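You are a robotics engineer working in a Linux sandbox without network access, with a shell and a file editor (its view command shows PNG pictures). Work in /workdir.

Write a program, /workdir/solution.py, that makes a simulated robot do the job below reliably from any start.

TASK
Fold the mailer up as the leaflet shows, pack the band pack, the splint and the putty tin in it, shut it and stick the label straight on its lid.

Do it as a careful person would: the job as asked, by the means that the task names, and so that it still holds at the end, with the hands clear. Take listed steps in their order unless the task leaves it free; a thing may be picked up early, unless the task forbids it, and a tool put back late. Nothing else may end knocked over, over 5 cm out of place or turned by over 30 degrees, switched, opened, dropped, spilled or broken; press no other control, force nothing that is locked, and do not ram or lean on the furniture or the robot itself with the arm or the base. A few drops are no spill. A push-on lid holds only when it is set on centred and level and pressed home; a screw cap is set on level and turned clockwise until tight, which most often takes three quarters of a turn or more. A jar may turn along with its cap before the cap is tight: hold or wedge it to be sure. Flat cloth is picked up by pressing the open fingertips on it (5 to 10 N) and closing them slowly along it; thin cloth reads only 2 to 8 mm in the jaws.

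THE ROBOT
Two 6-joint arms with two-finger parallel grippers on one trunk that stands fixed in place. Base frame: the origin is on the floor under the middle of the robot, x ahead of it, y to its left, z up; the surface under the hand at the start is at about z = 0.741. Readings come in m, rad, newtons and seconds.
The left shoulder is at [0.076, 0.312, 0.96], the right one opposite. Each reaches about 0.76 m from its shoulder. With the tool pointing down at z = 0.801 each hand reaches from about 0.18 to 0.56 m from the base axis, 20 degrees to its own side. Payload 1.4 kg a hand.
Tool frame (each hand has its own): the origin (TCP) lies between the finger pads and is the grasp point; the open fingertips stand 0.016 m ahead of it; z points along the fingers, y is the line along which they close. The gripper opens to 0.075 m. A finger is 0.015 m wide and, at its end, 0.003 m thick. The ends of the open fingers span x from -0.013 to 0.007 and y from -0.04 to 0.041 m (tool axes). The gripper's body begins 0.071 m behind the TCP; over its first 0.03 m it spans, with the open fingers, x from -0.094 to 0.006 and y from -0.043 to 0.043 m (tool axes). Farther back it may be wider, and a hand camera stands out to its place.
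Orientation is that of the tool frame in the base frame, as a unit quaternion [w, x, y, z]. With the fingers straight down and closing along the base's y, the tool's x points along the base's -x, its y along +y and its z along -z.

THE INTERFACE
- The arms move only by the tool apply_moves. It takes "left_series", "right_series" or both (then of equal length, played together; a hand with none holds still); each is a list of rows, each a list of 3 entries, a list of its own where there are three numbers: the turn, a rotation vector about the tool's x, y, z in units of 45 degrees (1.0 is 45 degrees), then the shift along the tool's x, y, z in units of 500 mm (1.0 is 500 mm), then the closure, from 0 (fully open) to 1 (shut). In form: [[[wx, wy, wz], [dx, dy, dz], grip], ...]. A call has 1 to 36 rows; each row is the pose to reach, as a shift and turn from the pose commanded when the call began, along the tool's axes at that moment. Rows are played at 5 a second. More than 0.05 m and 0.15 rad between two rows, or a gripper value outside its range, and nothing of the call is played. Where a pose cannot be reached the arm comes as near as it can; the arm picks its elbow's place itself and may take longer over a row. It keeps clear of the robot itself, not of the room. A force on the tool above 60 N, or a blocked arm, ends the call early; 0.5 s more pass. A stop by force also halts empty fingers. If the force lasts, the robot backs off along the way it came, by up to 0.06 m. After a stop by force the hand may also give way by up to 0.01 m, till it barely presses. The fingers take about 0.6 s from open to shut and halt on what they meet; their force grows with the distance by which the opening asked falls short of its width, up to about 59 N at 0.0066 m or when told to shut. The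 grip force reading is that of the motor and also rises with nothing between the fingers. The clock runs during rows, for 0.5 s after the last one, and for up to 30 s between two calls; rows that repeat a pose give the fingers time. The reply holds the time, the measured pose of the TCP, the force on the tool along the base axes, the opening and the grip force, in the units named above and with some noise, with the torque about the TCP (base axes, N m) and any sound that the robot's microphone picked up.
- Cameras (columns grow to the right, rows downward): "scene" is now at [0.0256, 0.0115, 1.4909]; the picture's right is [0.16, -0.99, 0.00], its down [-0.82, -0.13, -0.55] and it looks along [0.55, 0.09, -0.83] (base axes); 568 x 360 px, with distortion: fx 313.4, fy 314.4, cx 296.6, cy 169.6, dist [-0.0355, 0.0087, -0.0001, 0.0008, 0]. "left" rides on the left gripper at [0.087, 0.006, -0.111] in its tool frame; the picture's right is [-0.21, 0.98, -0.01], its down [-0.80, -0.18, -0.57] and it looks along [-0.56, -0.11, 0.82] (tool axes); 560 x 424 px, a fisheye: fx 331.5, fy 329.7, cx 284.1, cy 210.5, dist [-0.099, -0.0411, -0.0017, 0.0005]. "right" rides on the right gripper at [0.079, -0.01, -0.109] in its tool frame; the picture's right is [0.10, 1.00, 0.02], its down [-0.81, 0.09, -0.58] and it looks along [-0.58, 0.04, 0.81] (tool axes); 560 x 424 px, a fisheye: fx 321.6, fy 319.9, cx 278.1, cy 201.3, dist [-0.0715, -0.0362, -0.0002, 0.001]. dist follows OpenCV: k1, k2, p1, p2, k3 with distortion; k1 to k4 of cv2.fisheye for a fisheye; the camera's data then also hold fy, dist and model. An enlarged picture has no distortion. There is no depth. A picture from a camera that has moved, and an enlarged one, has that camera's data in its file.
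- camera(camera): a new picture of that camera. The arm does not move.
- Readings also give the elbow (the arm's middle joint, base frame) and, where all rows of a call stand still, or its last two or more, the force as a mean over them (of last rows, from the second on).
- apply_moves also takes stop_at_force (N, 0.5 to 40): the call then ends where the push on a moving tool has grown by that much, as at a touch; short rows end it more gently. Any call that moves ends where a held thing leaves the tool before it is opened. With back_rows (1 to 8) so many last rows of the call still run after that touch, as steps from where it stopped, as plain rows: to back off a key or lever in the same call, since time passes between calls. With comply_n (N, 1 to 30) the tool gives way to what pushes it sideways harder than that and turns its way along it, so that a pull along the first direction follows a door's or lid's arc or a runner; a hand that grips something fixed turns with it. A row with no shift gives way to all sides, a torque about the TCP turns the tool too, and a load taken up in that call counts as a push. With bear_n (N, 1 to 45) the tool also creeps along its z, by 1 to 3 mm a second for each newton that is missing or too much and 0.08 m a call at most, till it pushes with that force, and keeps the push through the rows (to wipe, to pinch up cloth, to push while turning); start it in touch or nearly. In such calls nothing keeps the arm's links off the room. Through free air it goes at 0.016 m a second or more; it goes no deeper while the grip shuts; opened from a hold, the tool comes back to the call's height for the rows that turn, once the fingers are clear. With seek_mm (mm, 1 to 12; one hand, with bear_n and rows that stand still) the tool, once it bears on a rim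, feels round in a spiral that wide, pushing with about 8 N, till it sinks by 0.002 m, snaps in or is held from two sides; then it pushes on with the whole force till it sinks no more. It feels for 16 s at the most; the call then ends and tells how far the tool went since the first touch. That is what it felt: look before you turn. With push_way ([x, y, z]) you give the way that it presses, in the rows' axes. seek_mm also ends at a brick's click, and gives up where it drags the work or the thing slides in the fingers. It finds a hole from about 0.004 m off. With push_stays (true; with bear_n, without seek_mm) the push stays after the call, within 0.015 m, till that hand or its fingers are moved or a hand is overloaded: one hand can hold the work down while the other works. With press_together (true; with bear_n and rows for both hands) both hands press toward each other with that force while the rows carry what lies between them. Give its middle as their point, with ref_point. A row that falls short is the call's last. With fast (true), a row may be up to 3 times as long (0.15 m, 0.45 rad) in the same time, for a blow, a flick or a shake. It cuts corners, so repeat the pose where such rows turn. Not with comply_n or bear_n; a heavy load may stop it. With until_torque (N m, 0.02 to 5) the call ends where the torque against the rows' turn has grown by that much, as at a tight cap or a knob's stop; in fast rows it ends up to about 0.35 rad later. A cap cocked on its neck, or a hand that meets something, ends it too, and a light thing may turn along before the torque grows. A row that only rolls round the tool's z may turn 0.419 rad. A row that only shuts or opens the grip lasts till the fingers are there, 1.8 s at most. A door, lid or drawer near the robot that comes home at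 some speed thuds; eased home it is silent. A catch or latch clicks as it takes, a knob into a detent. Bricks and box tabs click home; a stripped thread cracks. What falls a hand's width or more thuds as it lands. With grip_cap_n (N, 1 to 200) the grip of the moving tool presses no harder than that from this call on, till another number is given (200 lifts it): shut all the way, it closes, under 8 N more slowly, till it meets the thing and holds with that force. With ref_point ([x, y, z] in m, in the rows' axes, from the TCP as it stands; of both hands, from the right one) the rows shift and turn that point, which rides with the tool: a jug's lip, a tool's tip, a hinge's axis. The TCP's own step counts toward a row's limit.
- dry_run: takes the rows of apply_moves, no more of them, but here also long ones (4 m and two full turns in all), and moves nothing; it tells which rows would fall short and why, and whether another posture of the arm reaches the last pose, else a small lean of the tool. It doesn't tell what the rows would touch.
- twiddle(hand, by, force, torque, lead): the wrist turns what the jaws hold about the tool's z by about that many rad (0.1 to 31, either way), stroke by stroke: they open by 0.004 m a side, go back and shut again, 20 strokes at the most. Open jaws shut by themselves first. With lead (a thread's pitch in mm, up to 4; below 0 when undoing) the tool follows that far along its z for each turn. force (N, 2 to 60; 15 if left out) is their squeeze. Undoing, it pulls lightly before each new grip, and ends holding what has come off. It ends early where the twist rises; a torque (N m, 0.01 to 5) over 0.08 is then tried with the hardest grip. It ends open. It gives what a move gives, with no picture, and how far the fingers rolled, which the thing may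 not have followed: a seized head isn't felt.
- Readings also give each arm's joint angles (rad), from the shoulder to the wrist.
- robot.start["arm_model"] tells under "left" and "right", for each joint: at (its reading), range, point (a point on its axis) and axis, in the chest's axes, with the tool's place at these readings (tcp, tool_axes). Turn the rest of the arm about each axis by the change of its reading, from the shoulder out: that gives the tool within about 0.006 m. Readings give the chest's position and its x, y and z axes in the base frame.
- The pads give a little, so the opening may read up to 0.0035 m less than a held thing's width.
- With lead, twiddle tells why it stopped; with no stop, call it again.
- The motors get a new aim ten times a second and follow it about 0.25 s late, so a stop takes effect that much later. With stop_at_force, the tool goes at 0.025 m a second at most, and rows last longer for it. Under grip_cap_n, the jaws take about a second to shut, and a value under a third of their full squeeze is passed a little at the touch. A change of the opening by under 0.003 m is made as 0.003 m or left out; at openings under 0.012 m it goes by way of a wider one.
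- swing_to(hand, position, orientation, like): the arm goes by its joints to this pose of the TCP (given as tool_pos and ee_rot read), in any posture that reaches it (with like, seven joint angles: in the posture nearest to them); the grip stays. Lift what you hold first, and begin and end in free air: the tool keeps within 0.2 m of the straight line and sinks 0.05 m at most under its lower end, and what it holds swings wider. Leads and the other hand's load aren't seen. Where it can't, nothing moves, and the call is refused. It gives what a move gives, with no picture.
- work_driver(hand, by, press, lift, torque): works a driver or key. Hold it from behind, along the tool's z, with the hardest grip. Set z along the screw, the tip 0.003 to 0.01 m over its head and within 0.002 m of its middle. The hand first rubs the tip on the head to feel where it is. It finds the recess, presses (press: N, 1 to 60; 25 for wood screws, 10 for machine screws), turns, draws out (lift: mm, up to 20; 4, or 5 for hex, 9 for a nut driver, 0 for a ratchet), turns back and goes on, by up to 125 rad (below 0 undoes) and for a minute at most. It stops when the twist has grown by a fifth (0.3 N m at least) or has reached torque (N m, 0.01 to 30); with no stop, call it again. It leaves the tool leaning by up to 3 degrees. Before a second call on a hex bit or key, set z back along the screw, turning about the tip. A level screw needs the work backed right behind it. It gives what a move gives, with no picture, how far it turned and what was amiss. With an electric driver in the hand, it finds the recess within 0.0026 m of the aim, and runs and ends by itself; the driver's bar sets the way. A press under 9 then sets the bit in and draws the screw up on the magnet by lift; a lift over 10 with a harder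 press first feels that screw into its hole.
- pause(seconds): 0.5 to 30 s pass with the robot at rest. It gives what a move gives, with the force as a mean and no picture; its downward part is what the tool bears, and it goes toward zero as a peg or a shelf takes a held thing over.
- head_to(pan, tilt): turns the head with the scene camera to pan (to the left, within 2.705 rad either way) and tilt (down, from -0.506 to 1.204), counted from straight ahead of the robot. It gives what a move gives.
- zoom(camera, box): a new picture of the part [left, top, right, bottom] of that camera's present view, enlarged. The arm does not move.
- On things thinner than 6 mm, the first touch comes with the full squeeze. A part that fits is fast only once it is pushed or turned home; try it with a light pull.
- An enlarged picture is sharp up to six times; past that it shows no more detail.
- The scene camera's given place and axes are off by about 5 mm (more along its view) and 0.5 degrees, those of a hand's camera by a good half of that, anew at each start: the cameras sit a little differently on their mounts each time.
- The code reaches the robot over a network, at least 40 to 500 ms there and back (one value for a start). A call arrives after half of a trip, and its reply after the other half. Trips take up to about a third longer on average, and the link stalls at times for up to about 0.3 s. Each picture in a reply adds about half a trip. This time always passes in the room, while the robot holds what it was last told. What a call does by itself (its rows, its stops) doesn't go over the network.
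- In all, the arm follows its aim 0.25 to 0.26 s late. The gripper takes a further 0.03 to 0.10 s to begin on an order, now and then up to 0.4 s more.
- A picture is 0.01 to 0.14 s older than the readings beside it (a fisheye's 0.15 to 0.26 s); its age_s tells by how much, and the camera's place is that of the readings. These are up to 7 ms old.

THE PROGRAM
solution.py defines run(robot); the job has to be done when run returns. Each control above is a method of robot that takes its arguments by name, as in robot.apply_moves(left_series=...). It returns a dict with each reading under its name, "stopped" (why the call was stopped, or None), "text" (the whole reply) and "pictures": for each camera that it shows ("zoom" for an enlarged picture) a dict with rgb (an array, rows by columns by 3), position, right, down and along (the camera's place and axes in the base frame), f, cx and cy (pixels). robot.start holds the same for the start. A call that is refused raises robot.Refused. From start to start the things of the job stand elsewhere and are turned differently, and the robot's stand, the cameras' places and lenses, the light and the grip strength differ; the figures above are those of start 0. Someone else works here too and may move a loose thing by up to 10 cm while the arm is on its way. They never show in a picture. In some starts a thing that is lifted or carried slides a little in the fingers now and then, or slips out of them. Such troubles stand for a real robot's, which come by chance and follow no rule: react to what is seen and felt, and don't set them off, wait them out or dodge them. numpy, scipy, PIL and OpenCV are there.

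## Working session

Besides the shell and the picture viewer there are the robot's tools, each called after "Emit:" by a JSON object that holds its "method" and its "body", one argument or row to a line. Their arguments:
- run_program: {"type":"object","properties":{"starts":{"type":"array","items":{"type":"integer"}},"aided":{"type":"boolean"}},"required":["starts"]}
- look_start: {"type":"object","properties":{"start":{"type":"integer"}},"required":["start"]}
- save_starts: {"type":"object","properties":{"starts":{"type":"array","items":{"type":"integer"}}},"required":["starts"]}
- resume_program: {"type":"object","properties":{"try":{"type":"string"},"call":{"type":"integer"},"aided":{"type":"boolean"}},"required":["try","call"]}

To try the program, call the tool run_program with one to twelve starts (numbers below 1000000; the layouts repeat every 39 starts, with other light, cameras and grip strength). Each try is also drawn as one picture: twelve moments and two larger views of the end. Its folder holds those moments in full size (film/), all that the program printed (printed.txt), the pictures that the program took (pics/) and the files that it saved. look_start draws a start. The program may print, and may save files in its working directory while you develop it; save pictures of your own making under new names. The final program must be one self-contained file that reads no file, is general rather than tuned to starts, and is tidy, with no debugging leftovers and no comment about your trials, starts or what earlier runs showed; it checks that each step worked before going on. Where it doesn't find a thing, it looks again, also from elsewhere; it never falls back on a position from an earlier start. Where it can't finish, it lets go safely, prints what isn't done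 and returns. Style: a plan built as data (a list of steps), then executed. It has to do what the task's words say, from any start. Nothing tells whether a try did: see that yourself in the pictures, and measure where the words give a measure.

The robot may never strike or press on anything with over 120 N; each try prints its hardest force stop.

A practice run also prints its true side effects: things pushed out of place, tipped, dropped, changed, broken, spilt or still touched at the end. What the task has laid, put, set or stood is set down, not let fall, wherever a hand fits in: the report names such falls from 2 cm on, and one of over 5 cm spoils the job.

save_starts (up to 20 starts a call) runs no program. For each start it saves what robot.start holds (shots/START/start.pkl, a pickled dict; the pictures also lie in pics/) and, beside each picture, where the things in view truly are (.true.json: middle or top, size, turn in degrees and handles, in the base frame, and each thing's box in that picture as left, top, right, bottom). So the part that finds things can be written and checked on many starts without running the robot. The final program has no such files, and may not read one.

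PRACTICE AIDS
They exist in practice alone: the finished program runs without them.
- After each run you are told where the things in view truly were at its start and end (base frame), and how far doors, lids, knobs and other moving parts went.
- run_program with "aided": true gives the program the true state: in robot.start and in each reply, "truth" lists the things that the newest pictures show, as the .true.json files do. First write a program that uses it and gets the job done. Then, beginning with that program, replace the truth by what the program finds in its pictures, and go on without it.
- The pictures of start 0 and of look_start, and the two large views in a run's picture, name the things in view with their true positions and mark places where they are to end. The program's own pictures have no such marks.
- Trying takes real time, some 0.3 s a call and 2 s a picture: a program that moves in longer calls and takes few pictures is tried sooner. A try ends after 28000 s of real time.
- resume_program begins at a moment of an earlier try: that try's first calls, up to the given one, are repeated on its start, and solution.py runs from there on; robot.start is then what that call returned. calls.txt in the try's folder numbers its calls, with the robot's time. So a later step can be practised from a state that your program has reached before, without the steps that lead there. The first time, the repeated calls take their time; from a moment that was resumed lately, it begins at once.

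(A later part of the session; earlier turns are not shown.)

```bash
cd /workdir && W=190 sh l.sh 2 1 2 | grep -v plan | sed 's/M\[[^]]*\]//;s/ Lw.*//'
```

```text
[422s] held z[-2 -0 -9]: r tip[32 -9 -2] F[-0 1 22] o0   -91 t0 | B=80 F=80 Lbe=82 Lfe=82
[431s]   10/10 lag[3 1 3]: l tip[-174 -1 52] F[-9 2 2] o75   -91 t0 | B=66 F=80 Lbe=82 Lfe=82 Li=26 Lt=21
LOOK left [447s]  -91 t0 | B~70 F~80 Lbe=82 Lfe=82 Li=14 Lt=8
[455s] held z[-2 3 -8]: r tip[32 -8 1] F[-1 -1 18] o0   -91 t0 | B=70 F=80 Lbe=82 Lfe=82 Li~14 Lt~8
[460s]   2/8 lag[2 1 0]: l tip[-191 -1 38] F[-0 1 -0] o75   -91 t0 | B=70 F=80 Lbe=82 Lfe=82 Li=14 Lt=8
[462s]   4/8 lag[2 2 1]: l tip[-157 -2 100] F[-0 0 -2] o72   -91 t0 | B=70 F=80 Lbe=82 Lfe=82 Li=24 Lo=25 Lt=16
[464s]   6/8 lag[1 -1 -0]: l tip[-95 1 123] F[-1 5 -2] o43   -91 t0 | B=70 F=80 Lbe~82 Lfe=84 Li=26 Lo=69 Lt=17
[467s]   8/8 lag[3 -0 2]: l tip[-43 0 91] F[-1 -1 2] o40   -91 t0 | B=70 F=80 Lbe=99 Lfe=96 Li=39 Lo=91 Lt=45
[475s]   2/5 lag[1 -1 1]: l tip[-82 1 119] F[0 -1 0] o40   -91 t0 | B=70 F=80 Lbe=83 Lfe=86 Li=23 Lo=74 Lt=28
[477s]   4/5 lag[1 -1 -1]: l tip[-136 1 119] F[1 -2 -1] o62   -91 t0 | B=70 F=80 Lbe=82 Lfe~86 Li=20 Lo=51 Lt=24
[478s]   5/5 lag[2 0 -0]: l tip[-157 -0 122] F[-0 -0 0] o62   -91 t0 | B=70 F=80 Lbe~82 Lfe=82 Li=20 Lo=51 Lt=24
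LOOK left [487s]  -91 t0 | B~70 F~80 Lbe=82 Lfe=82 Li=20 Lo=51 Lt=24
[495s] held z[-2 5 -8]: r tip[30 -10 1] F[1 -1 18] o0   -91 t0 | B=70 F=80 Lbe=82 Lfe=82 Li~20 Lo=51 Lt~24
[499s]   1/9 lag[2 1 -0]: l tip[-173 -21 80] F[-0 -1 0] o62   -91 t0 | B=70 F=80 Lbe=82 Lfe=82 Li=20 Lo=51 Lt=24
[500s]   2/9 lag[1 -0 -2]: l tip[-145 -20 92] F[0 1 0] o62   -91 t0 | B=70 F=80 Lbe=82 Lfe=84 Li=21 Lo=66 Lt=25
[502s]   3/9 lag[1 0 -1]: l tip[-119 -20 93] F[-1 -3 2] o62   -91 t0 | B=70 F=80 Lbe=85 Lfe=87 Li=25 Lo=79 Lt=31
[504s]   4/9 lag[2 1 -0]: l tip[-95 -20 82] F[-0 3 1] o62   -91 t0 | B=70 F=80 Lbe=94 Lfe=90 Li=32 Lo=90 Lt=38
[505s]   5/9 lag[4 1 -1]: l tip[-92 -21 70] F[-1 -1 4] o62   -91 t0 | B=70 F=80 Lbe=97 Lfe=92 Li=48 Lo=90 Lt=46
[506s]   6/9 lag[2 1 -6]: l tip[-88 -21 60] F[-2 -2 6] o51   -91 t0 | B=70 F=80 Lbe=96 Lfe=96 Li=75 Lo=91 Lt=34
[507s]   7/9 lag[-2 0 -15]: l tip[-86 -20 56] F[-1 -2 11] o42   -91 t0 | B=71 F=80 Lbe=96 Lfe=100 Li=87 Lo=92 Lt=28
[508s]   8/9 lag[-4 -0 -24]: l tip[-88 -20 55] F[-2 -4 17] o34   -91 t0 | B=71 F=80 Lbe=92 Lfe=92 Li=100 Lo=91 Lt=20
[509s]   9/9 lag[-8 -1 -30]: l tip[-91 -19 55] F[-1 -2 20] o30   -91 t0 | B=71 F=80 Lbe=89 Lfe=90 Li=109 Lo=90 Lt=14
   >> [522s] stopped in row 4 (left hand): the held thing left the tool; the commanded pose is now the measured one 
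LOOK left [532s]  -90 t0 | B~74 F~80 Lbe=82 Lfe=82 Li=65 Lo=52 Lt=23
```

View /workdir/tmp/m.jpg

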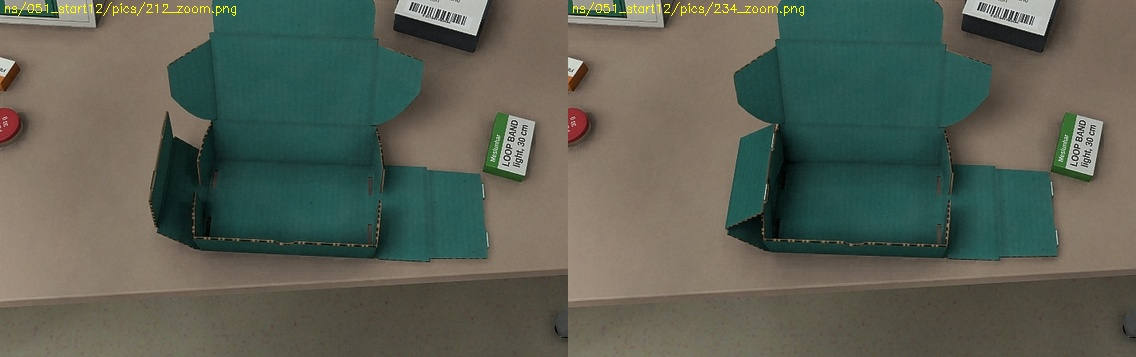

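```bash
cd /workdir && python3 - <<'EOF'
s=open('src/fold.py').read()
s=s.replace("FLAPS = tuple(PANELS)[1:]\n","")
s=s.replace("def prising(hinge,","def prising(panel, hinge,").replace("without=FLAPS, speed=speed","without=(panel,), speed=speed")
s=s.replace("def prise(bench, hand, hinge,","def prise(bench, hand, panel, hinge,").replace("prising(hinge, out","prising(panel, hinge, out")
s=s.replace("prise(bench, hand, (s * 92.2",'prise(bench, hand, f"{hand} wing", (s * 92.2').replace("prise(bench, hand, (-s * 26",'prise(bench, hand, "front", (-s * 26').replace("prise(bench, hand, (s * 170",'prise(bench, hand, f"{hand} inner", (s * 170')
s=s.replace("(88, rolled + 30), 5), (90, 85)]","(86, rolled + 25), 5), (88, 70)]")
s=s.replace("(90, max(70, now[1] + 15))","(87, max(70, now[1] + 15))").replace("[stop(90, rolled) for rolled in (95, 115, 135, 155, 176)]","[stop(*pair) for pair in ((87, 95), (87, 115), (88, 135), (89, 155), (90, 176))]")
open('src/fold.py','w').write(s)
EOF
export M="dict(centre=[.384,.044,.736],yaw=-91)"; sh f.sh e22 | tail -5 | cut -c1-200
```

```text
   plan z+0+5-7 x+1-7-5; z+0+5-7 x+1-7-5; z+0+5-7 x+1-7-5; z+0+5-7 x+1-7-5; z+0+5-7 x+1-7-5; z+0+5-7 x+1-7-5; z+0+5-7 x+1-7-5;
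   plan z+6+0-7 x+0-9+0; z+6+0-7 x+0-9+0; z+6+1-7 x+1-9-1; z+6+2-6 x+2-9-2; z+5+5-6 x+3-8-4; z+6+2-6 x+2-9-2; z+6+1-7 x+1-9-1;
   plan z+5+0-7 x+0-9+0; z+5+2-7 x+1-9-2; z+2+3-8 x+0-8-3; z+0+4-8 x+0-8-4; z+0+4-8 x+0-8-4;
 cpu 1.892432451248169
```

Emit:
{"method": "resume_program", "body": {
  "try": "050_start12",
  "call": 138,
  "aided": true
}}

```text
start 12: the program ran to its end; ended at 524 s after 49 calls; force stops 0; side effects: none; picture: runs/052_start12/film.png
truly, at the start (base frame, m): mailer middle [0.45, 0.119, 0.736], turned -84.0 degrees; band pack middle [0.473, -0.23, 0.743], turned -16.0 degrees; mailer inside top [0.454, 0.119, 0.737], turned -84.0 degrees; splint middle [0.573, 0.466, 0.744], turned 74.0 degrees; putty tin middle [0.482, 0.424, 0.743], turned 27.0 degrees; label middle [0.66, -0.149, 0.809], turned -109.0 degrees; mailer right front ear middle [0.372, -0.017, 0.736], turned to -0.0 degrees (shut 90.0, open 0.0); mailer right wall top middle [0.468, -0.05, 0.736], turned to 0.0 degrees (shut 90.0, open 0.0); mailer right inner wall middle [0.472, -0.084, 0.736], turned to 0.0 degrees (shut 90.0, open 0.0); mailer right outer wall middle [0.464, -0.015, 0.736], turned to 0.0 degrees (shut 90.0, open 0.0); mailer front wall middle [0.358, 0.109, 0.736], turned to 0.0 degrees (shut 90.0, open 0.0); mailer right back ear middle [0.555, 0.002, 0.736], turned to 0.0 degrees (shut 90.0, open 0.0); mailer back wall middle [0.543, 0.129, 0.736], turned to -0.0 degrees (shut 90.0, open 0.0); mailer left front ear middle [0.346, 0.236, 0.736], turned to -0.0 degrees (shut 90.0, open 0.0); mailer left inner wall middle [0.429, 0.322, 0.736], turned to 0.0 degrees (shut 90.0, open 0.0); mailer right lid wing middle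 [0.647, 0.024, 0.736], turned to 0.0 degrees (shut 90.0, open 0.0)
truly, at the end (base frame, m): mailer middle [0.384, 0.043, 0.736], turned -91.0 degrees; band pack middle [0.473, -0.23, 0.743], turned -16.0 degrees; mailer inside top [0.388, 0.043, 0.737], turned -91.0 degrees; splint middle [0.573, 0.466, 0.744], turned 74.0 degrees; putty tin middle [0.482, 0.424, 0.743], turned 27.0 degrees; label middle [0.66, -0.149, 0.809], turned -109.0 degrees; mailer left wall top middle [0.388, 0.191, 0.785], turned to 20.2 degrees (shut 90.0, open 0.0); mailer left inner wall middle [0.387, 0.168, 0.809], turned to 71.4 degrees (shut 90.0, open 0.0); mailer left lid wing middle [0.458, 0.156, 0.859], turned to 20.7 degrees (shut 90.0, open 0.0); mailer left front ear middle [0.347, 0.148, 0.77], turned to 82.3 degrees (shut 90.0, open 0.0); mailer left outer wall middle [0.387, 0.168, 0.759], turned to 47.3 degrees (shut 90.0, open 0.0); mailer right inner wall middle [0.38, -0.161, 0.736], turned to -0.0 degrees (shut 90.0, open 0.0); mailer left back ear middle [0.426, 0.146, 0.77], turned to 81.8 degrees (shut 90.0, open 0.0); mailer right wall top middle [0.381, -0.127, 0.736], turned to 0.6 degrees (shut 90.0, open 0.0); mailer right lid wing middle [0.461, -0.074, 0.858], turned to 0.2 degrees (shut 90.0, open 0.0)
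truly, parts that move: mailer right front ear turns from 90 (shut) to 0 (open) degrees: -0 at the start, -0 to 85 on the way, 85 at the end; mailer right wall top turns from 90 (shut) to 0 (open) degrees: 0 at the start, 0 to 0.6 on the way, 0.6 at the end; mailer right inner wall turns from 90 (shut) to 0 (open) degrees: 0 at the start, 0 to 0 on the way, -0 at the end; mailer right outer wall turns from 90 (shut) to 0 (open) degrees: 0 at the start, 0 to 0 on the way, 0 at the end; mailer front wall turns from 90 (shut) to 0 (open) degrees: 0 at the start, 0 to 81.2 on the way, 81.2 at the end; mailer right back ear turns from 90 (shut) to 0 (open) degrees: 0 at the start, 0 to 81.7 on the way, 81.6 at the end; mailer back wall turns from 90 (shut) to 0 (open) degrees: -0 at the start, -0 to 81.2 on the way, 81.2 at the end; mailer left front ear turns from 90 (shut) to 0 (open) degrees: -0 at the start, -0 to 90.9 on the way, 82.3 at the end
```

```bash
cd /workdir && W=190 sh l.sh 2 1 2 | grep -v plan | sed 's/M\[[^]]*\]//;s/ Lw.*//'
```

```text
[422s] held z[-2 -0 -9]: r tip[32 -7 -1] F[-0 -0 23] o0   -91 t0 | B=80 F=80 Lbe=82 Lfe=82
[432s]   10/10 lag[-1 5 0]: l tip[-170 -1 60] F[-7 1 5] o75   -91 t0 | B=80 F=80 Lbe=82 Lfe=82 Li=40 Lt=14
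LOOK left [446s]  -91 t0 | B~80 F~80 Lbe=82 Lfe=82 Li=19
[454s] held z[-2 3 -8]: r tip[32 -9 0] F[1 -0 20] o0   -91 t0 | B=80 F=80 Lbe=82 Lfe=82 Li~19
[459s]   2/8 lag[2 1 -1]: l tip[-193 -1 37] F[-2 5 -2] o75   -91 t0 | B=80 F=80 Lbe=82 Lfe=82 Li=19
[461s]   4/8 lag[1 1 -0]: l tip[-159 -1 100] F[-2 2 -0] o75   -91 t0 | B=80 F=80 Lbe~82 Lfe=82 Li=31 Lo=24 Lt=9
[463s]   6/8 lag[1 1 -1]: l tip[-101 -1 127] F[-2 3 -1] o47   -91 t0 | B=80 F=80 Lbe~82 Lfe=83 Li=34 Lo=64 Lt=10
[466s]   8/8 lag[1 2 -0]: l tip[-49 -2 107] F[-1 -0 4] o40   -91 t0 | B=80 F=80 Lbe=90 Lfe=90 Li=50 Lo=90 Lt=16
[473s]   2/5 lag[0 1 -2]: l tip[-82 -1 124] F[1 -4 1] o40   -91 t0 | B=80 F=80 Lbe~90 Lfe=87 Li=36 Lo=78 Lt=9
[475s]   4/5 lag[1 -0 -2]: l tip[-136 0 119] F[1 -2 -0] o62   -91 t0 | B=80 F=80 Lbe~90 Lfe=82 Li=27 Lo=50 Lt=5
[476s]   5/5 lag[2 -1 -2]: l tip[-157 1 124] F[0 1 -0] o62   -91 t0 | B=80 F=80 Lbe~90 Lfe=82 Li=27 Lo=50 Lt=5
LOOK left [485s]  -91 t0 | B~80 F~80 Lbe=82 Lfe=82 Li=27 Lo=50 Lt=5
[493s] held z[-5 2 -8]: r tip[58 -7 2] F[-1 -1 18] o0   -91 t0 | B=80 F=80 Lbe~82 Lfe=82 Li~27 Lo~50 Lt~5
[496s]   1/9 lag[1 2 -1]: l tip[-182 -22 79] F[-0 1 -1] o62   -91 t0 | B=80 F=80 Lbe~82 Lfe=82 Li=27 Lo=50 Lt=5
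[498s]   2/9 lag[-0 1 -2]: l tip[-152 -19 89] F[-2 2 -0] o62   -91 t0 | B=79 F=80 Lbe=84 Lfe=84 Li=28 Lo=67 Lt=6
[500s]   3/9 lag[1 0 -2]: l tip[-125 -19 92] F[-1 0 -1] o62   -91 t0 | B=79 F=80 Lbe=88 Lfe=88 Li=32 Lo=82 Lt=8
[501s]   4/9 lag[3 1 -0]: l tip[-102 -20 84] F[1 3 0] o62   -91 t0 | B=79 F=80 Lbe=91 Lfe=91 Li=49 Lo=90 Lt=16
[503s]   5/9 lag[5 1 0]: l tip[-97 -21 73] F[-3 -1 3] o59   -91 t0 | B=79 F=80 Lbe=91 Lfe=91 Li=77 Lo=90 Lt=18
[504s]   6/9 lag[6 1 -0]: l tip[-93 -21 58] F[-1 -0 3] o49   -91 t0 | B=79 F=80 Lbe=91 Lfe=91 Li=103 Lo=90 Lt=18
[505s]   7/9 lag[3 -1 -1]: l tip[-91 -19 44] F[0 -0 3] o42   -91 t0 | B=79 F=80 Lbe=89 Lfe=89 Li=121 Lo=89 Lt=16
[506s]   8/9 lag[-1 -2 -9]: l tip[-91 -18 40] F[-0 -3 6] o29   -91 t0 | B=79 F=80 Lbe=90 Lfe=90 Li=127 Lo=90 Lt=18
[508s]   9/9 lag[-3 -2 -15]: l tip[-96 -18 39] F[-2 -8 17] o19   -91 t0 | B=80 F=80 Lbe=90 Lfe=90 Li=125 Lo=90 Lt=33
LOOK left [524s]  -91 t0 | B~81 F~81 Lbe=82 Lfe=82 Li=71 Lo=47 Lt=20
```

```bash
cd /workdir && python3 - <<'EOF'
s=open('src/fold.py').read()
s=s.replace('''    return {f"{hand} outer": outer, f"{hand} top": rolled / 2, f"{hand} inner": rolled / 2}''','''    """The creases of a side wall whose inner part is rolled so far; the last crease gives way first."""
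    top = np.interp(rolled, (0, 60, 150, 176, 180), (0, 22, 30, 60, 90))
    return {f"{hand} outer": outer, f"{hand} top": top, f"{hand} inner": rolled - top}''')
s=s.replace("point = apply(place, np.array([s * 214, y, -off]) * MM) / MM\n        upright","point = apply(place, np.array([s * np.interp(rolled, (95, 150), (216, 227)), y, -off]) * MM) / MM\n        upright")
s=s.replace("(62, 106 - s * point[0] + (180 - rolled) / 12)","(66, 108 - s * point[0] + (180 - rolled) / 12)")
open('src/fold.py','w').write(s)
s=open('exp/dev.py').read()
s+='''_wait=Rig.wait
def _waited(self,*a):
    _wait(self,*a)
    if VERB[0]: log('  waited',[round(a.opening*1000,1) for a in self.arms.values()],tstr(self.reply))
Rig.wait=_waited
'''
open('exp/dev.py','w').write(s)
EOF
grep zoom runs/052_start12/calls.txt | tail -3; cat > exp/e23.py <<'EOF'
def run(robot):
    b=stored_bench(robot,'B~80 F~80 Lbe=82 Lfe=82 Lw=21 Rbe~82 Rfe~85 Li=27 Lo=50 Lt=5');A=b.angles
    h='left';VERB[0]=1
    roll_side(b,0,h);look(b,h)
EOF
export M="dict(centre=[.384,.044,.736],yaw=-91)"; sh f.sh e23 | tail -5 | cut -c1-200
```

```text
152 446.6 s zoom
167 485.4 s zoom
187 524.2 s zoom
   plan z+5+0-7 x+0-9+0; z+3+2-8 x+0-9-2; z+0+2-9 x+0-9-2; z+0+4-8 x+0-8-4; z+0+4-8 x+0-8-4;
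 cpu 0.7510123252868652
```

Emit:
{"method": "resume_program", "body": {
  "try": "052_start12",
  "call": 167,
  "aided": true
}}

```text
start 12: the program ran to its end; ended at 528 s after 24 calls; force stops 0; side effects: none; picture: runs/053_start12/film.png
truly, at the start (base frame, m): mailer middle [0.45, 0.119, 0.736], turned -84.0 degrees; band pack middle [0.473, -0.23, 0.743], turned -16.0 degrees; mailer inside top [0.454, 0.119, 0.737], turned -84.0 degrees; splint middle [0.573, 0.466, 0.744], turned 74.0 degrees; putty tin middle [0.482, 0.424, 0.743], turned 27.0 degrees; label middle [0.66, -0.149, 0.809], turned -109.0 degrees; mailer right front ear middle [0.372, -0.017, 0.736], turned to -0.0 degrees (shut 90.0, open 0.0); mailer right wall top middle [0.468, -0.05, 0.736], turned to 0.0 degrees (shut 90.0, open 0.0); mailer right inner wall middle [0.472, -0.084, 0.736], turned to 0.0 degrees (shut 90.0, open 0.0); mailer right outer wall middle [0.464, -0.015, 0.736], turned to 0.0 degrees (shut 90.0, open 0.0); mailer front wall middle [0.358, 0.109, 0.736], turned to 0.0 degrees (shut 90.0, open 0.0); mailer right back ear middle [0.555, 0.002, 0.736], turned to 0.0 degrees (shut 90.0, open 0.0); mailer back wall middle [0.543, 0.129, 0.736], turned to -0.0 degrees (shut 90.0, open 0.0); mailer left front ear middle [0.346, 0.236, 0.736], turned to -0.0 degrees (shut 90.0, open 0.0); mailer left inner wall middle [0.429, 0.322, 0.736], turned to 0.0 degrees (shut 90.0, open 0.0); mailer right lid wing middle [0.647, 0.024, 0.736], turned to 0.0 degrees (shut 90.0, open 0.0)
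truly, at the end (base frame, m): mailer middle [0.384, 0.043, 0.736], turned -91.0 degrees; band pack middle [0.473, -0.23, 0.743], turned -16.0 degrees; mailer inside top [0.388, 0.043, 0.737], turned -91.0 degrees; splint middle [0.573, 0.466, 0.744], turned 74.0 degrees; putty tin middle [0.482, 0.424, 0.743], turned 27.0 degrees; label middle [0.66, -0.149, 0.809], turned -109.0 degrees; mailer left wall top middle [0.387, 0.187, 0.788], turned to 22.3 degrees (shut 90.0, open 0.0); mailer left inner wall middle [0.387, 0.162, 0.809], turned to 71.1 degrees (shut 90.0, open 0.0); mailer left lid wing middle [0.457, 0.156, 0.859], turned to 20.7 degrees (shut 90.0, open 0.0); mailer left front ear middle [0.347, 0.148, 0.77], turned to 82.3 degrees (shut 90.0, open 0.0); mailer left outer wall middle [0.387, 0.166, 0.76], turned to 51.6 degrees (shut 90.0, open 0.0); mailer right inner wall middle [0.38, -0.161, 0.736], turned to -0.0 degrees (shut 90.0, open 0.0); mailer left back ear middle [0.426, 0.146, 0.77], turned to 81.8 degrees (shut 90.0, open 0.0); mailer right wall top middle [0.381, -0.127, 0.736], turned to 0.6 degrees (shut 90.0, open 0.0); mailer right lid wing middle [0.461, -0.074, 0.858], turned to 0.2 degrees (shut 90.0, open 0.0)
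truly, parts that move: mailer right front ear turns from 90 (shut) to 0 (open) degrees: -0 at the start, -0 to 85 on the way, 85 at the end; mailer right wall top turns from 90 (shut) to 0 (open) degrees: 0 at the start, 0 to 0.6 on the way, 0.6 at the end; mailer right inner wall turns from 90 (shut) to 0 (open) degrees: 0 at the start, 0 to 0 on the way, -0 at the end; mailer right outer wall turns from 90 (shut) to 0 (open) degrees: 0 at the start, 0 to 0 on the way, 0 at the end; mailer front wall turns from 90 (shut) to 0 (open) degrees: 0 at the start, 0 to 81.5 on the way, 81.5 at the end; mailer right back ear turns from 90 (shut) to 0 (open) degrees: 0 at the start, 0 to 81.7 on the way, 81.6 at the end; mailer back wall turns from 90 (shut) to 0 (open) degrees: -0 at the start, -0 to 81.5 on the way, 81.5 at the end; mailer left front ear turns from 90 (shut) to 0 (open) degrees: -0 at the start, -0 to 90.6 on the way, 82.3 at the end
```

```bash
cd /workdir && W=190 sh l.sh 2 1 2 | grep -v plan | sed 's/M\[[^]]*\]//;s/ Lw.*//'
```

```text
[495s] held z[-5 2 -8]: r tip[57 -4 2] F[-1 1 16] o0   -91 t0 | B=80 F=80 Lbe~82 Lfe=82 Li~27 Lo~50 Lt~5
[499s]   1/9 lag[2 1 0]: l tip[-186 -21 78] F[-1 0 -0] o66   -91 t0 | B=80 F=80 Lbe~82 Lfe=82 Li=27 Lo=50 Lt=5
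[501s]   2/9 lag[1 -0 -1]: l tip[-157 -19 95] F[-1 1 -0] o66   -91 t0 | B=79 F=80 Lbe~82 Lfe=84 Li=29 Lo=66 Lt=6
[503s]   3/9 lag[-0 -0 0]: l tip[-127 -20 98] F[-1 -1 1] o66   -91 t0 | B=79 F=80 Lbe~82 Lfe=88 Li=34 Lo=82 Lt=8
[504s]   4/9 lag[3 0 1]: l tip[-103 -20 90] F[-2 -3 2] o66   -91 t0 | B=79 F=80 Lbe=91 Lfe=91 Li=49 Lo=90 Lt=16
[506s]   5/9 lag[4 0 0]: l tip[-98 -20 72] F[-1 -2 3] o63   -91 t0 | B=79 F=80 Lbe=91 Lfe=90 Li=76 Lo=90 Lt=17
[508s]   6/9 lag[5 0 0]: l tip[-91 -20 58] F[0 0 1] o53   -91 t0 | B=79 F=80 Lbe=90 Lfe=90 Li=102 Lo=90 Lt=16
[509s]   7/9 lag[1 -1 -0]: l tip[-88 -19 39] F[2 1 3] o47   -91 t0 | B=79 F=80 Lbe=89 Lfe=89 Li=120 Lo=89 Lt=15
[510s]   8/9 lag[-3 -3 -8]: l tip[-89 -17 32] F[1 -3 5] o35   -91 t0 | B=79 F=80 Lbe=90 Lfe=90 Li=127 Lo=90 Lt=18
[511s]   9/9 lag[-6 -3 -17]: l tip[-94 -17 31] F[-0 -8 23] o24   -91 t0 | B=80 F=80 Lbe=90 Lfe=90 Li=126 Lo=90 Lt=30
  waited [13.1, 0.0]  -91 t0 | B=81 F=81 Lbe=90 Lfe=90 Li=123 Lo=90 Lt=49
LOOK left [528s]  -91 t0 | B~82 F~82 Lbe=82 Lfe=82 Li=71 Lo=52 Lt=22
```

```bash
cd /workdir && tail -8 runs/053_start12/calls.txt | tr '\n' ';'; cat > exp/e24.py <<'EOF'
def run(robot):
    def go(tag,rows,**k):
        r=robot.apply_moves(left_series=rows,**k);take_truth(r);log(tag,r['left_opening'],r['left_grip_force'],r['left_contact_force'],tstr(r),[l for l in r['text'].split('\n') if l and not l.startswith(KNOWN)])
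    take_truth(robot.camera(camera='scene'));take_truth(robot.zoom(camera='right',box=[100,100,460,380]));take_truth(robot.zoom(camera='left',box=[150,120,410,320]))
    R=read_pose(robot.start,'left')[:3,:3];Z=[0,0,0]
    for c in (25,40,200): go(c,[[Z,Z,1]]*6,grip_cap_n=c)
    robot.zoom(camera='left',box=[150,120,410,320])
    for k in range(3): go('down',[[Z,(R.T@-EZ*0.06*s).tolist(),1] for s in (.25,.5,.75,1,1)])
    robot.zoom(camera='left',box=[150,120,410,320])
EOF
sh b.sh e24
```

```text
184 512.4 s apply_moves;185 515.1 s pause;186 516.5 s apply_moves;187 518.0 s apply_moves;188 521.2 s apply_moves;189 523.0 s apply_moves;190 527.6 s apply_moves;191 527.8 s zoom;
```

Emit:
{"method": "resume_program", "body": {
  "try": "053_start12",
  "call": 185,
  "aided": true
}}

```text
start 12: the program ran to its end; ended at 528 s after 11 calls; force stops 1, the hardest at 64 N; side effects: kit box left side is still touched; kit box left inner is still touched; picture: runs/054_start12/film.png
truly, at the start (base frame, m): mailer middle [0.45, 0.119, 0.736], turned -84.0 degrees; band pack middle [0.473, -0.23, 0.743], turned -16.0 degrees; mailer inside top [0.454, 0.119, 0.737], turned -84.0 degrees; splint middle [0.573, 0.466, 0.744], turned 74.0 degrees; putty tin middle [0.482, 0.424, 0.743], turned 27.0 degrees; label middle [0.66, -0.149, 0.809], turned -109.0 degrees; mailer right front ear middle [0.372, -0.017, 0.736], turned to -0.0 degrees (shut 90.0, open 0.0); mailer right wall top middle [0.468, -0.05, 0.736], turned to 0.0 degrees (shut 90.0, open 0.0); mailer right inner wall middle [0.472, -0.084, 0.736], turned to 0.0 degrees (shut 90.0, open 0.0); mailer right outer wall middle [0.464, -0.015, 0.736], turned to 0.0 degrees (shut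 90.0, open 0.0); mailer front wall middle [0.358, 0.109, 0.736], turned to 0.0 degrees (shut 90.0, open 0.0); mailer right back ear middle [0.555, 0.002, 0.736], turned to 0.0 degrees (shut 90.0, open 0.0); mailer back wall middle [0.543, 0.129, 0.736], turned to -0.0 degrees (shut 90.0, open 0.0); mailer left front ear middle [0.346, 0.236, 0.736], turned to -0.0 degrees (shut 90.0, open 0.0); mailer left inner wall middle [0.429, 0.322, 0.736], turned to 0.0 degrees (shut 90.0, open 0.0); mailer right lid wing middle [0.647, 0.024, 0.736], turned to 0.0 degrees (shut 90.0, open 0.0)
truly, at the end (base frame, m): mailer middle [0.386, 0.043, 0.736], turned -91.0 degrees; band pack middle [0.473, -0.23, 0.743], turned -16.0 degrees; mailer inside top [0.39, 0.043, 0.737], turned -91.0 degrees; putty tin middle [0.482, 0.424, 0.743], turned 27.0 degrees; label middle [0.66, -0.149, 0.809], turned -109.0 degrees; mailer left front ear middle [0.35, 0.144, 0.769], turned to 90.0 degrees (shut 90.0, open 0.0); mailer left inner wall middle [0.388, 0.14, 0.771], turned to 120.3 degrees (shut 90.0, open 0.0); mailer left outer wall middle [0.388, 0.146, 0.767], turned to 90.4 degrees (shut 90.0, open 0.0); mailer left wall top middle [0.388, 0.143, 0.8], turned to 59.2 degrees (shut 90.0, open 0.0); mailer right front ear middle [0.345, -0.058, 0.769], turned to 85.0 degrees (shut 90.0, open 0.0); mailer right back ear middle [0.422, -0.062, 0.769], turned to 81.6 degrees (shut 90.0, open 0.0); mailer right outer wall middle [0.383, -0.092, 0.736], turned to 0.5 degrees (shut 90.0, open 0.0); mailer front wall middle [0.32, 0.045, 0.767], turned to 82.3 degrees (shut 90.0, open 0.0); mailer back wall middle [0.452, 0.042, 0.767], turned to 82.4 degrees (shut 90.0, open 0.0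); mailer right wall top middle [0.382, -0.127, 0.736], turned to 0.6 degrees (shut 90.0, open 0.0); mailer left lid wing middle [0.457, 0.155, 0.86], turned to 20.7 degrees (shut 90.0, open 0.0)
truly, parts that move: mailer right front ear turns from 90 (shut) to 0 (open) degrees: -0 at the start, -0 to 85 on the way, 85 at the end; mailer right wall top turns from 90 (shut) to 0 (open) degrees: 0 at the start, 0 to 0.6 on the way, 0.6 at the end; mailer right inner wall turns from 90 (shut) to 0 (open) degrees: 0 at the start, 0 to 0 on the way, -0 at the end; mailer right outer wall turns from 90 (shut) to 0 (open) degrees: 0 at the start, 0 to 0.5 on the way, 0.5 at the end; mailer front wall turns from 90 (shut) to 0 (open) degrees: 0 at the start, 0 to 82.3 on the way, 82.3 at the end; mailer right back ear turns from 90 (shut) to 0 (open) degrees: 0 at the start, 0 to 81.6 on the way, 81.6 at the end; mailer back wall turns from 90 (shut) to 0 (open) degrees: -0 at the start, -0 to 82.4 on the way, 82.4 at the end; mailer left front ear turns from 90 (shut) to 0 (open) degrees: -0 at the start, -0 to 90.6 on the way, 90 at the end
```

```bash
cd /workdir && W=290 sh l.sh 2 1 4 | grep -v plan | sed 's/M\[[^]]*\]//'
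```

```text
25 0.0086 21.3 [-2.9, 1.2, 9.7]  -91 t0 | B=82 F=82 Lbe=90 Lfe=90 Li=122 Lo=90 Lt=58 Rbe=82 Rfe=85 []
40 0.0083 50.1 [-3.5, -0.3, 9.8]  -91 t0 | B=82 F=82 Lbe=90 Lfe=90 Li=121 Lo=90 Lt=58 Rbe=82 Rfe=85 []
200 0.0083 49.4 [-2.5, 0.8, 9.3]  -91 t0 | B=82 F=82 Lbe=90 Lfe=90 Li=121 Lo=90 Lt=58 Rbe=82 Rfe=85 []
down 0.0083 50.1 [-13.5, 3.7, 38.8]  -91 t0 | B=82 F=82 Lbe=90 Lfe=90 Li=121 Lo=90 Lt=59 Rbe=82 Rfe=85 []
down 0.0083 50.3 [-0.4, 0.1, 1.7]  -91 t1 | B=82 F=82 Lbe=90 Lfe=90 Li=120 Lo=90 Lt=59 Rbe=82 Rfe=85 []
down 0.0083 49.8 [-9.8, 4.0, 29.8]  -91 t0 | B=82 F=82 Lbe=90 Lfe=90 Li=120 Lo=90 Lt=59 Rbe=82 Rfe=85 []
```

View /workdir/tmp/m.jpg

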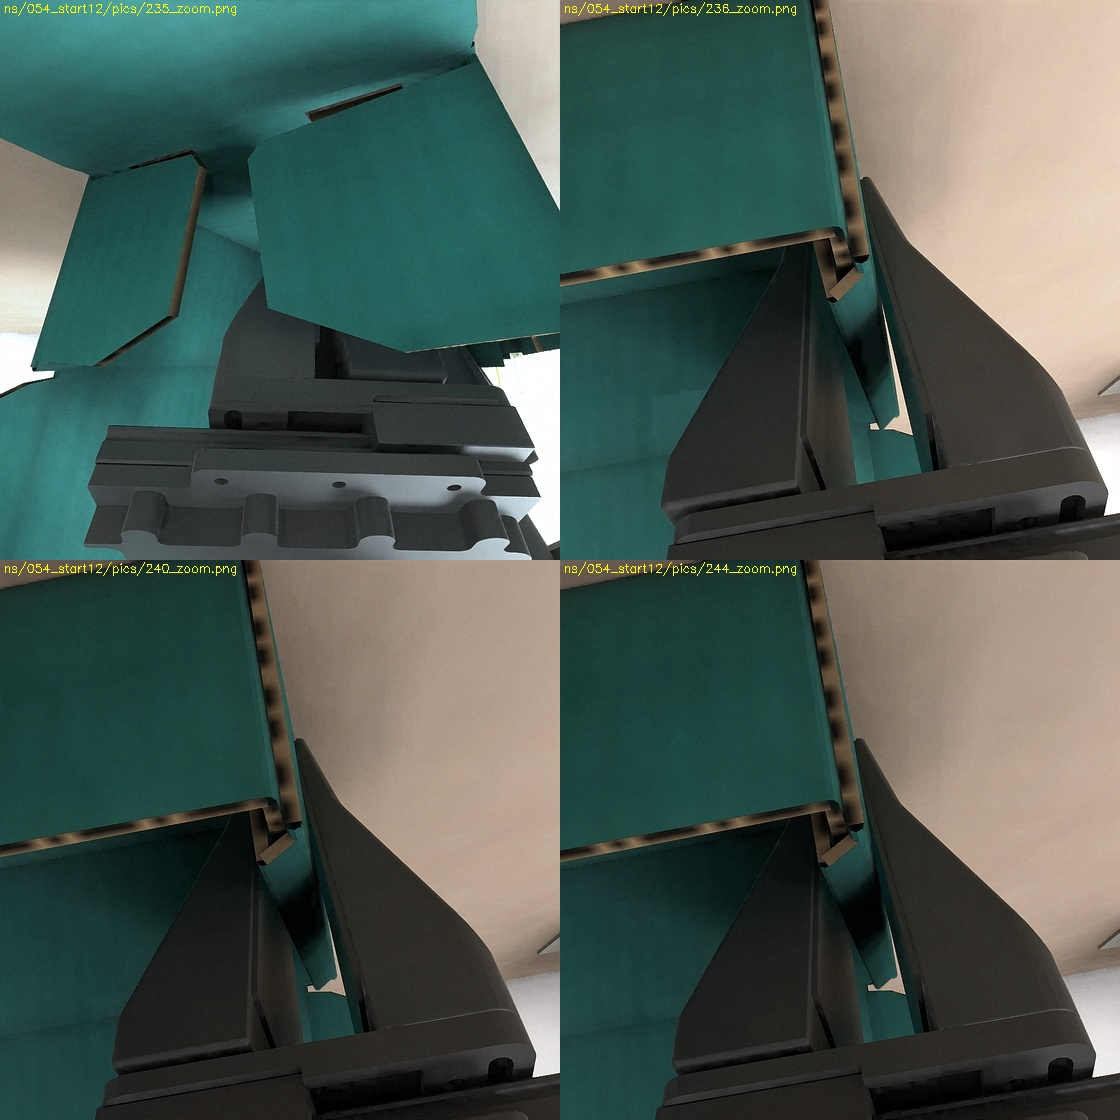

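```bash
cd /workdir && python3 - <<'EOF'
s=open('src/fold.py').read()
s=s.replace('''[stop(*pair) for pair in ((87, 95), (87, 115), (88, 135), (89, 155), (90, 176))]
''','''[stop(88, rolled) for rolled in (95, 115, 132, 146)] + [nip]


def ridge_pressing(side, hand, press):
    """Stops that lay shut fingers across the top of a side wall and press it down."""
    s, across = SIDE[side], SIDE[hand]
    edges = FINGER_EDGES[-4:] - FINGER_EDGES[:4]
    slopes = np.arctan2(TURNS[:, 2] @ edges.T, across * TURNS[:, 0] @ edges.T).min(1) / DEG
    turns, slopes = TURNS[(slopes > 0) & (slopes < 19)], slopes[(slopes > 0) & (slopes < 19)]
    points = apply(pose(turns, -turns @ TIP), FINGER_EDGES[:4]) / MM
    lowest = (points[..., 2] + (14 - across * points[..., 0]) * np.tan(slopes * DEG)[:, None]).min(1)

    def stop(high, force):
        places = [(np.array([s * 98 - across * 14, y, 68 + high]) - np.outer(lowest, EZ)) * MM for y in (10, 22, 34)]
        return either([Stop(pose(turns, place - turns @ TIP), (slopes / 15) ** 2, force=-force * EZ, speed=0.1,
                            without=(*side_angles(side, 0, 0), f"{side} front ear", f"{side} back ear"),
                            grasps=1e3 * np.arange(3 * len(turns))) for place in places], 0.2)

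    return [stop(22, 0)] + [stop(0, force) for force in np.linspace(0, press, 5)]
''')
s=s.replace('''    way = np.linspace(now, (87,''','''    nip = touch((s * 100, y, 26), None, both(near(1, EX, 8, True), near(2, (0, 0.8, -1), 25)), closure=closure_for(20),
                angles=side_angles(hand, 90, 170), without=stop(*now).without, speed=0.03)
    way = np.linspace(now, (87,''')
open('src/fold.py','w').write(s)
EOF
sh b.sh e23; cat > tmp/t.py <<'EOF'
import sys
src=open('/workdir/tools/fake.py').read().split('t=time.time()')[0];exec(src)
S.log=lambda *a:None
b=S.stored_bench(Fake(12),'B~80 F~80 Lbe=82 Lfe=82 Lw=21 Rbe~82 Rfe~85');b.things={};b.step_back()
def d(T): return 'z%s x%s'%tuple(''.join('%+d'%round(v*9) for v in (S.inverse(b.mailer)@T)[:3,k]) for k in (2,0))
for x,y0 in ((.35,-.06),(.35,.08),(.38,.02),(.43,-.06),(.43,.08)):
  b.mailer=S.level(x,y0,0.741,-90*S.DEG)
  for h in S.HANDS:
    for y in (-20,-38):
      b.angles.update(S.side_angles('left',50,32));msg=''
      try:
        st=b.plan(h,S.side_rolling('left',y,b.angles));msg=d(st.poses[-1]);b.angles.update(S.side_angles('left',90,176));o=S.OTHER[h]
        stops=S.ridge_pressing('left',o,24)
        P,c=S.plan_stroke(b.mailer,stops,(b.room(o,s.angles,s.without,(st.poses[-1],.87)) for s in stops))
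        print(x,y0,h,y,msg,'ok',d(P[-1]),round(c),S.apply(S.inverse(b.mailer)@P[-1],S.TIP)*1000,round(1000*S.gap(P[-1],S.pushing(o,P[-1],-24*S.EZ))[0]))
      except S.Trouble as e: print(x,y0,h,y,msg,str(e)[4:40])
EOF
python3 tmp/t.py
```

```text
0.35 -0.06 left -20 z+0+5-7 x+0-7-5 right hand has no room at stop 0 of 
0.35 -0.06 left -38 z+0+4-8 x+0-8-4 right hand has no room at stop 0 of 
0.35 -0.06 right -20  right hand has no reach at stop 6 of
0.35 -0.06 right -38  right hand has no room at stop 0 of 
0.35 0.08 left -20 z+0+5-7 x+0-7-5 right hand has no room at stop 0 of 
0.35 0.08 left -38 z+0+4-8 x+0-8-4 right hand has no room at stop 0 of 
0.35 0.08 right -20  right hand has no reach at stop 0 of
0.35 0.08 right -38  right hand has no reach at stop 0 of
0.38 0.02 left -20 z+0+5-7 x+0-7-5 right hand has no room at stop 0 of 
0.38 0.02 left -38 z+0+4-8 x+0-8-4 right hand has no room at stop 0 of 
0.38 0.02 right -20  right hand has no reach at stop 0 of
0.38 0.02 right -38  right hand has no reach at stop 0 of
0.43 -0.06 left -20 z+0+5-7 x+0-7-5 right hand has no room at stop 0 of 
0.43 -0.06 left -38 z+0+4-8 x+0-8-4 right hand has no room at stop 0 of 
0.43 -0.06 right -20  right hand has no reach at stop 0 of
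0.43 -0.06 right -38  right hand has no reach at stop 0 of
0.43 0.08 left -20 z+0+5-7 x+0-7-5 right hand has no room at stop 0 of 
0.43 0.08 left -38 z+0+4-8 x+0-8-4 right hand has no room at stop 0 of 
0.43 0.08 right -20  right hand has no reach at stop 0 of
0.43 0.08 right -38  right hand has no reach at stop 0 of
```

```bash
cd /workdir && cp src/fold.py old/fold_ridge.py && python3 - <<'EOF'
s=open('src/fold.py').read()
a=s.index('def side_rolling(');b=s.index('# ---------------------------------------------------------------- steps that fold')
s=s[:a]+'''def side_rolling(hand, y, angles):
    """Stops that roll the inner wall over with one finger, while the other stays outside the outer wall.

    The finger starts by the crease and strokes outward: else the narrow top would stay unbent.
    """
    s, inner = SIDE[hand], f"{hand} inner"
    now = angles[f"{hand} outer"], angles[f"{hand} top"] + angles[inner]
    without = (*side_angles(hand, 0, 0), f"{hand} front ear", f"{hand} back ear")

    def stop(outer, rolled, off=0):
        then, radius = side_angles(hand, outer, rolled), np.interp(rolled, (40, 110, 160), (10, 24, 50))
        place = folded(then)[inner]
        point = apply(place, np.array([s * (173 + radius), y, -off]) * MM) / MM
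        upright = rot(s * EY * np.interp(outer + rolled, (80, 190), (50, 0)) * DEG)
        like = both(near(1, upright @ EX, np.interp(rolled, (60, 120), (24, 11)), True), near(2, -upright @ EZ, 40))
        opening = np.interp(rolled, (90, 130), (66, 116 - s * point[0] + (180 - rolled) / 12))
        push = place[:3, :3] @ (EZ + 0.5 * s * EX) * np.interp(outer, (now[0], 86, 90), (0, 2.2, 135 / (radius + 7)))
        return touch(point, -place[:3, 2], like, -s * EX, angles=then, force=push, closure=closure_for(opening),
                     without=without, speed=0.04)

    way = [*np.linspace(now, (86, now[1] + 8), 3)] + [(90, rolled) for rolled in np.linspace(now[1] + 25, 158, 6)]
    nip = touch((s * 100, y, 19), None, both(near(1, EX, 8, True), near(2, -EZ, 40)), closure=closure_for(18),
                angles=side_angles(hand, 90, 172), without=without, speed=0.02)
    return [stop(*now, 20)] + [stop(*pair) for pair in way] + [nip]


'''+s[b:]
s=s.replace('(0, 60, 150, 176, 180), (0, 22, 30, 60, 90)','(0, 30, 110, 180), (0, 8, 70, 90)').replace("is rolled so far; the last crease gives way first.","is rolled so far.")
open('src/fold.py','w').write(s)
EOF
export M="dict(centre=[.384,.044,.736],yaw=-91)"; sh f.sh e23 | tail -5 | cut -c1-200
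```

```text
   plan z+6+0-6 x+0-9+0; z+6+2-6 x+1-9-2; z+3+2-8 x+0-9-2; z+0+4-8 x+0-8-4; z+0+4-8 x+0-8-4; z+0+4-8 x+0-8-4;
 cpu 0.7307095527648926
```

Emit:
{"method": "resume_program", "body": {
  "try": "052_start12",
  "call": 167,
  "aided": true
}}

```text
start 12: the program ran to its end; ended at 535 s after 25 calls; force stops 0; side effects: none; picture: runs/055_start12/film.png
truly, at the start (base frame, m): mailer middle [0.45, 0.119, 0.736], turned -84.0 degrees; band pack middle [0.473, -0.23, 0.743], turned -16.0 degrees; mailer inside top [0.454, 0.119, 0.737], turned -84.0 degrees; splint middle [0.573, 0.466, 0.744], turned 74.0 degrees; putty tin middle [0.482, 0.424, 0.743], turned 27.0 degrees; label middle [0.66, -0.149, 0.809], turned -109.0 degrees; mailer right front ear middle [0.372, -0.017, 0.736], turned to -0.0 degrees (shut 90.0, open 0.0); mailer right wall top middle [0.468, -0.05, 0.736], turned to 0.0 degrees (shut 90.0, open 0.0); mailer right inner wall middle [0.472, -0.084, 0.736], turned to 0.0 degrees (shut 90.0, open 0.0); mailer right outer wall middle [0.464, -0.015, 0.736], turned to 0.0 degrees (shut 90.0, open 0.0); mailer front wall middle [0.358, 0.109, 0.736], turned to 0.0 degrees (shut 90.0, open 0.0); mailer right back ear middle [0.555, 0.002, 0.736], turned to 0.0 degrees (shut 90.0, open 0.0); mailer back wall middle [0.543, 0.129, 0.736], turned to -0.0 degrees (shut 90.0, open 0.0); mailer left front ear middle [0.346, 0.236, 0.736], turned to -0.0 degrees (shut 90.0, open 0.0); mailer left inner wall middle [0.429, 0.322, 0.736], turned to 0.0 degrees (shut 90.0, open 0.0); mailer right lid wing middle [0.647, 0.024, 0.736], turned to 0.0 degrees (shut 90.0, open 0.0)
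truly, at the end (base frame, m): mailer middle [0.382, 0.045, 0.736], turned -90.0 degrees; band pack middle [0.473, -0.23, 0.743], turned -16.0 degrees; mailer inside top [0.386, 0.045, 0.737], turned -90.0 degrees; splint middle [0.573, 0.466, 0.744], turned 74.0 degrees; putty tin middle [0.482, 0.424, 0.743], turned 27.0 degrees; label middle [0.66, -0.149, 0.809], turned -109.0 degrees; mailer left wall top middle [0.383, 0.186, 0.79], turned to 32.2 degrees (shut 90.0, open 0.0); mailer left inner wall middle [0.383, 0.162, 0.813], turned to 54.6 degrees (shut 90.0, open 0.0); mailer left lid wing middle [0.455, 0.158, 0.859], turned to 20.7 degrees (shut 90.0, open 0.0); mailer left front ear middle [0.344, 0.149, 0.77], turned to 82.3 degrees (shut 90.0, open 0.0); mailer left outer wall middle [0.383, 0.167, 0.761], turned to 53.5 degrees (shut 90.0, open 0.0); mailer right inner wall middle [0.381, -0.159, 0.736], turned to -0.0 degrees (shut 90.0, open 0.0); mailer left back ear middle [0.423, 0.148, 0.77], turned to 81.8 degrees (shut 90.0, open 0.0); mailer right wall top middle [0.381, -0.125, 0.736], turned to 0.6 degrees (shut 90.0, open 0.0); mailer right lid wing middle [0.462, -0.071, 0.858], turned to 0.2 degrees (shut 90.0, open 0.0)
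truly, parts that move: mailer right front ear turns from 90 (shut) to 0 (open) degrees: -0 at the start, -0 to 85 on the way, 85 at the end; mailer right wall top turns from 90 (shut) to 0 (open) degrees: 0 at the start, 0 to 0.6 on the way, 0.6 at the end; mailer right inner wall turns from 90 (shut) to 0 (open) degrees: 0 at the start, 0 to 0 on the way, -0 at the end; mailer right outer wall turns from 90 (shut) to 0 (open) degrees: 0 at the start, 0 to 0.1 on the way, 0.1 at the end; mailer front wall turns from 90 (shut) to 0 (open) degrees: 0 at the start, 0 to 81.5 on the way, 81.5 at the end; mailer right back ear turns from 90 (shut) to 0 (open) degrees: 0 at the start, 0 to 81.6 on the way, 81.6 at the end; mailer back wall turns from 90 (shut) to 0 (open) degrees: -0 at the start, -0 to 80.8 on the way, 80.8 at the end; mailer left front ear turns from 90 (shut) to 0 (open) degrees: -0 at the start, -0 to 117.8 on the way, 82.3 at the end
```

```bash
cd /workdir && W=190 sh l.sh 2 1 2 | grep -v plan | sed 's/M\[[^]]*\]//;s/ Lw.*//'
```

```text
[495s] held z[-2 5 -8]: r tip[32 -7 -0] F[0 2 16] o0   -91 t0 | B=80 F=80 Lbe=82 Lfe=82 Li~27 Lo=50 Lt~5
[499s]   1/10 lag[2 2 -0]: l tip[-178 -22 41] F[-0 -1 0] o66   -91 t0 | B=80 F=80 Lbe=82 Lfe=82 Li=27 Lo=50 Lt=5
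[501s]   2/10 lag[-1 0 -3]: l tip[-153 -18 57] F[-1 1 1] o66   -91 t0 | B=79 F=80 Lbe=84 Lfe=84 Li=27 Lo=69 Lt=5
[503s]   3/10 lag[-3 1 -2]: l tip[-129 -18 65] F[-1 1 -1] o66   -91 t0 | B=79 F=80 Lbe=89 Lfe=89 Li=27 Lo=89 Lt=5
[504s]   4/10 lag[-3 1 0]: l tip[-119 -20 68] F[-4 0 -0] o66   -91 t0 | B=79 F=80 Lbe=109 Lfe=110 Li=38 Lo=94 Lt=15
[506s]   5/10 lag[2 2 -1]: l tip[-118 -20 71] F[-5 2 4] o66   -91 t0 | B=79 F=80 Lbe=113 Lfe=117 Li=47 Lo=94 Lt=21
[507s]   6/10 lag[5 2 -1]: l tip[-113 -22 71] F[-4 -2 6] o62   -91 t0 | B=79 F=80 Lbe=113 Lfe=118 Li=46 Lo=94 Lt=53
[508s]   7/10 lag[12 2 -12]: l tip[-110 -22 70] F[-6 -6 18] o54   -91 t0 | B=79 F=80 Lbe=110 Lfe=112 Li=45 Lo=94 Lt=56
[509s]   8/10 lag[15 3 -26]: l tip[-109 -23 66] F[-6 -9 31] o51   -91 t0 | B=79 F=80 Lbe=110 Lfe=112 Li=44 Lo=94 Lt=57
[511s]   9/10 lag[10 1 -43]: l tip[-106 -21 65] F[-8 -16 44] o41   -91 t0 | B=79 F=80 Lbe=109 Lfe=112 Li=44 Lo=94 Lt=58
[513s]   10/10 lag[-5 1 -45]: l tip[-95 -21 64] F[-6 -14 38] o18   -91 t0 | B=80 F=81 Lbe=109 Lfe=111 Li=45 Lo=94 Lt=58
  waited [14.4, 0.0]  -91 t0 | B=80 F=81 Lbe=104 Lfe=106 Li=54 Lo=92 Lt=57
LOOK left [534s]  -90 t0 | B~81 F~82 Lbe=82 Lfe=82 Li=55 Lo=54 Lt=32
```

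```bash
cd /workdir && python3 - <<'EOF'
s=open('src/fold.py').read()
s=s.replace("(40, 110, 160), (10, 24, 50)","(40, 110, 160), (22, 42, 53)")
s=s.replace("(EZ + 0.5 * s * EX) * np.interp(outer, (now[0], 86, 90), (0, 2.2, 135 / (radius + 7)))","(EZ + 0.6 * s * EX) * np.interp(outer, (now[0], 84, 88), (0, 1.8, 110 / (radius + 7)))")
s=s.replace("(86, now[1] + 8), 3)] + [(90, rolled)","(84, now[1] + 8), 3)] + [(88, rolled)")
open('src/fold.py','w').write(s)
EOF
export M="dict(centre=[.384,.044,.736],yaw=-91)"; sh f.sh e23 | tail -5 | cut -c1-200
```

```text
   plan z+6+0-6 x+0-9+0; z+6+2-6 x+1-9-2; z+3+2-8 x+0-9-2; z+0+4-8 x+0-8-4; z+0+4-8 x+0-8-4; z+0+4-8 x+0-8-4;
 cpu 0.9548525810241699
```

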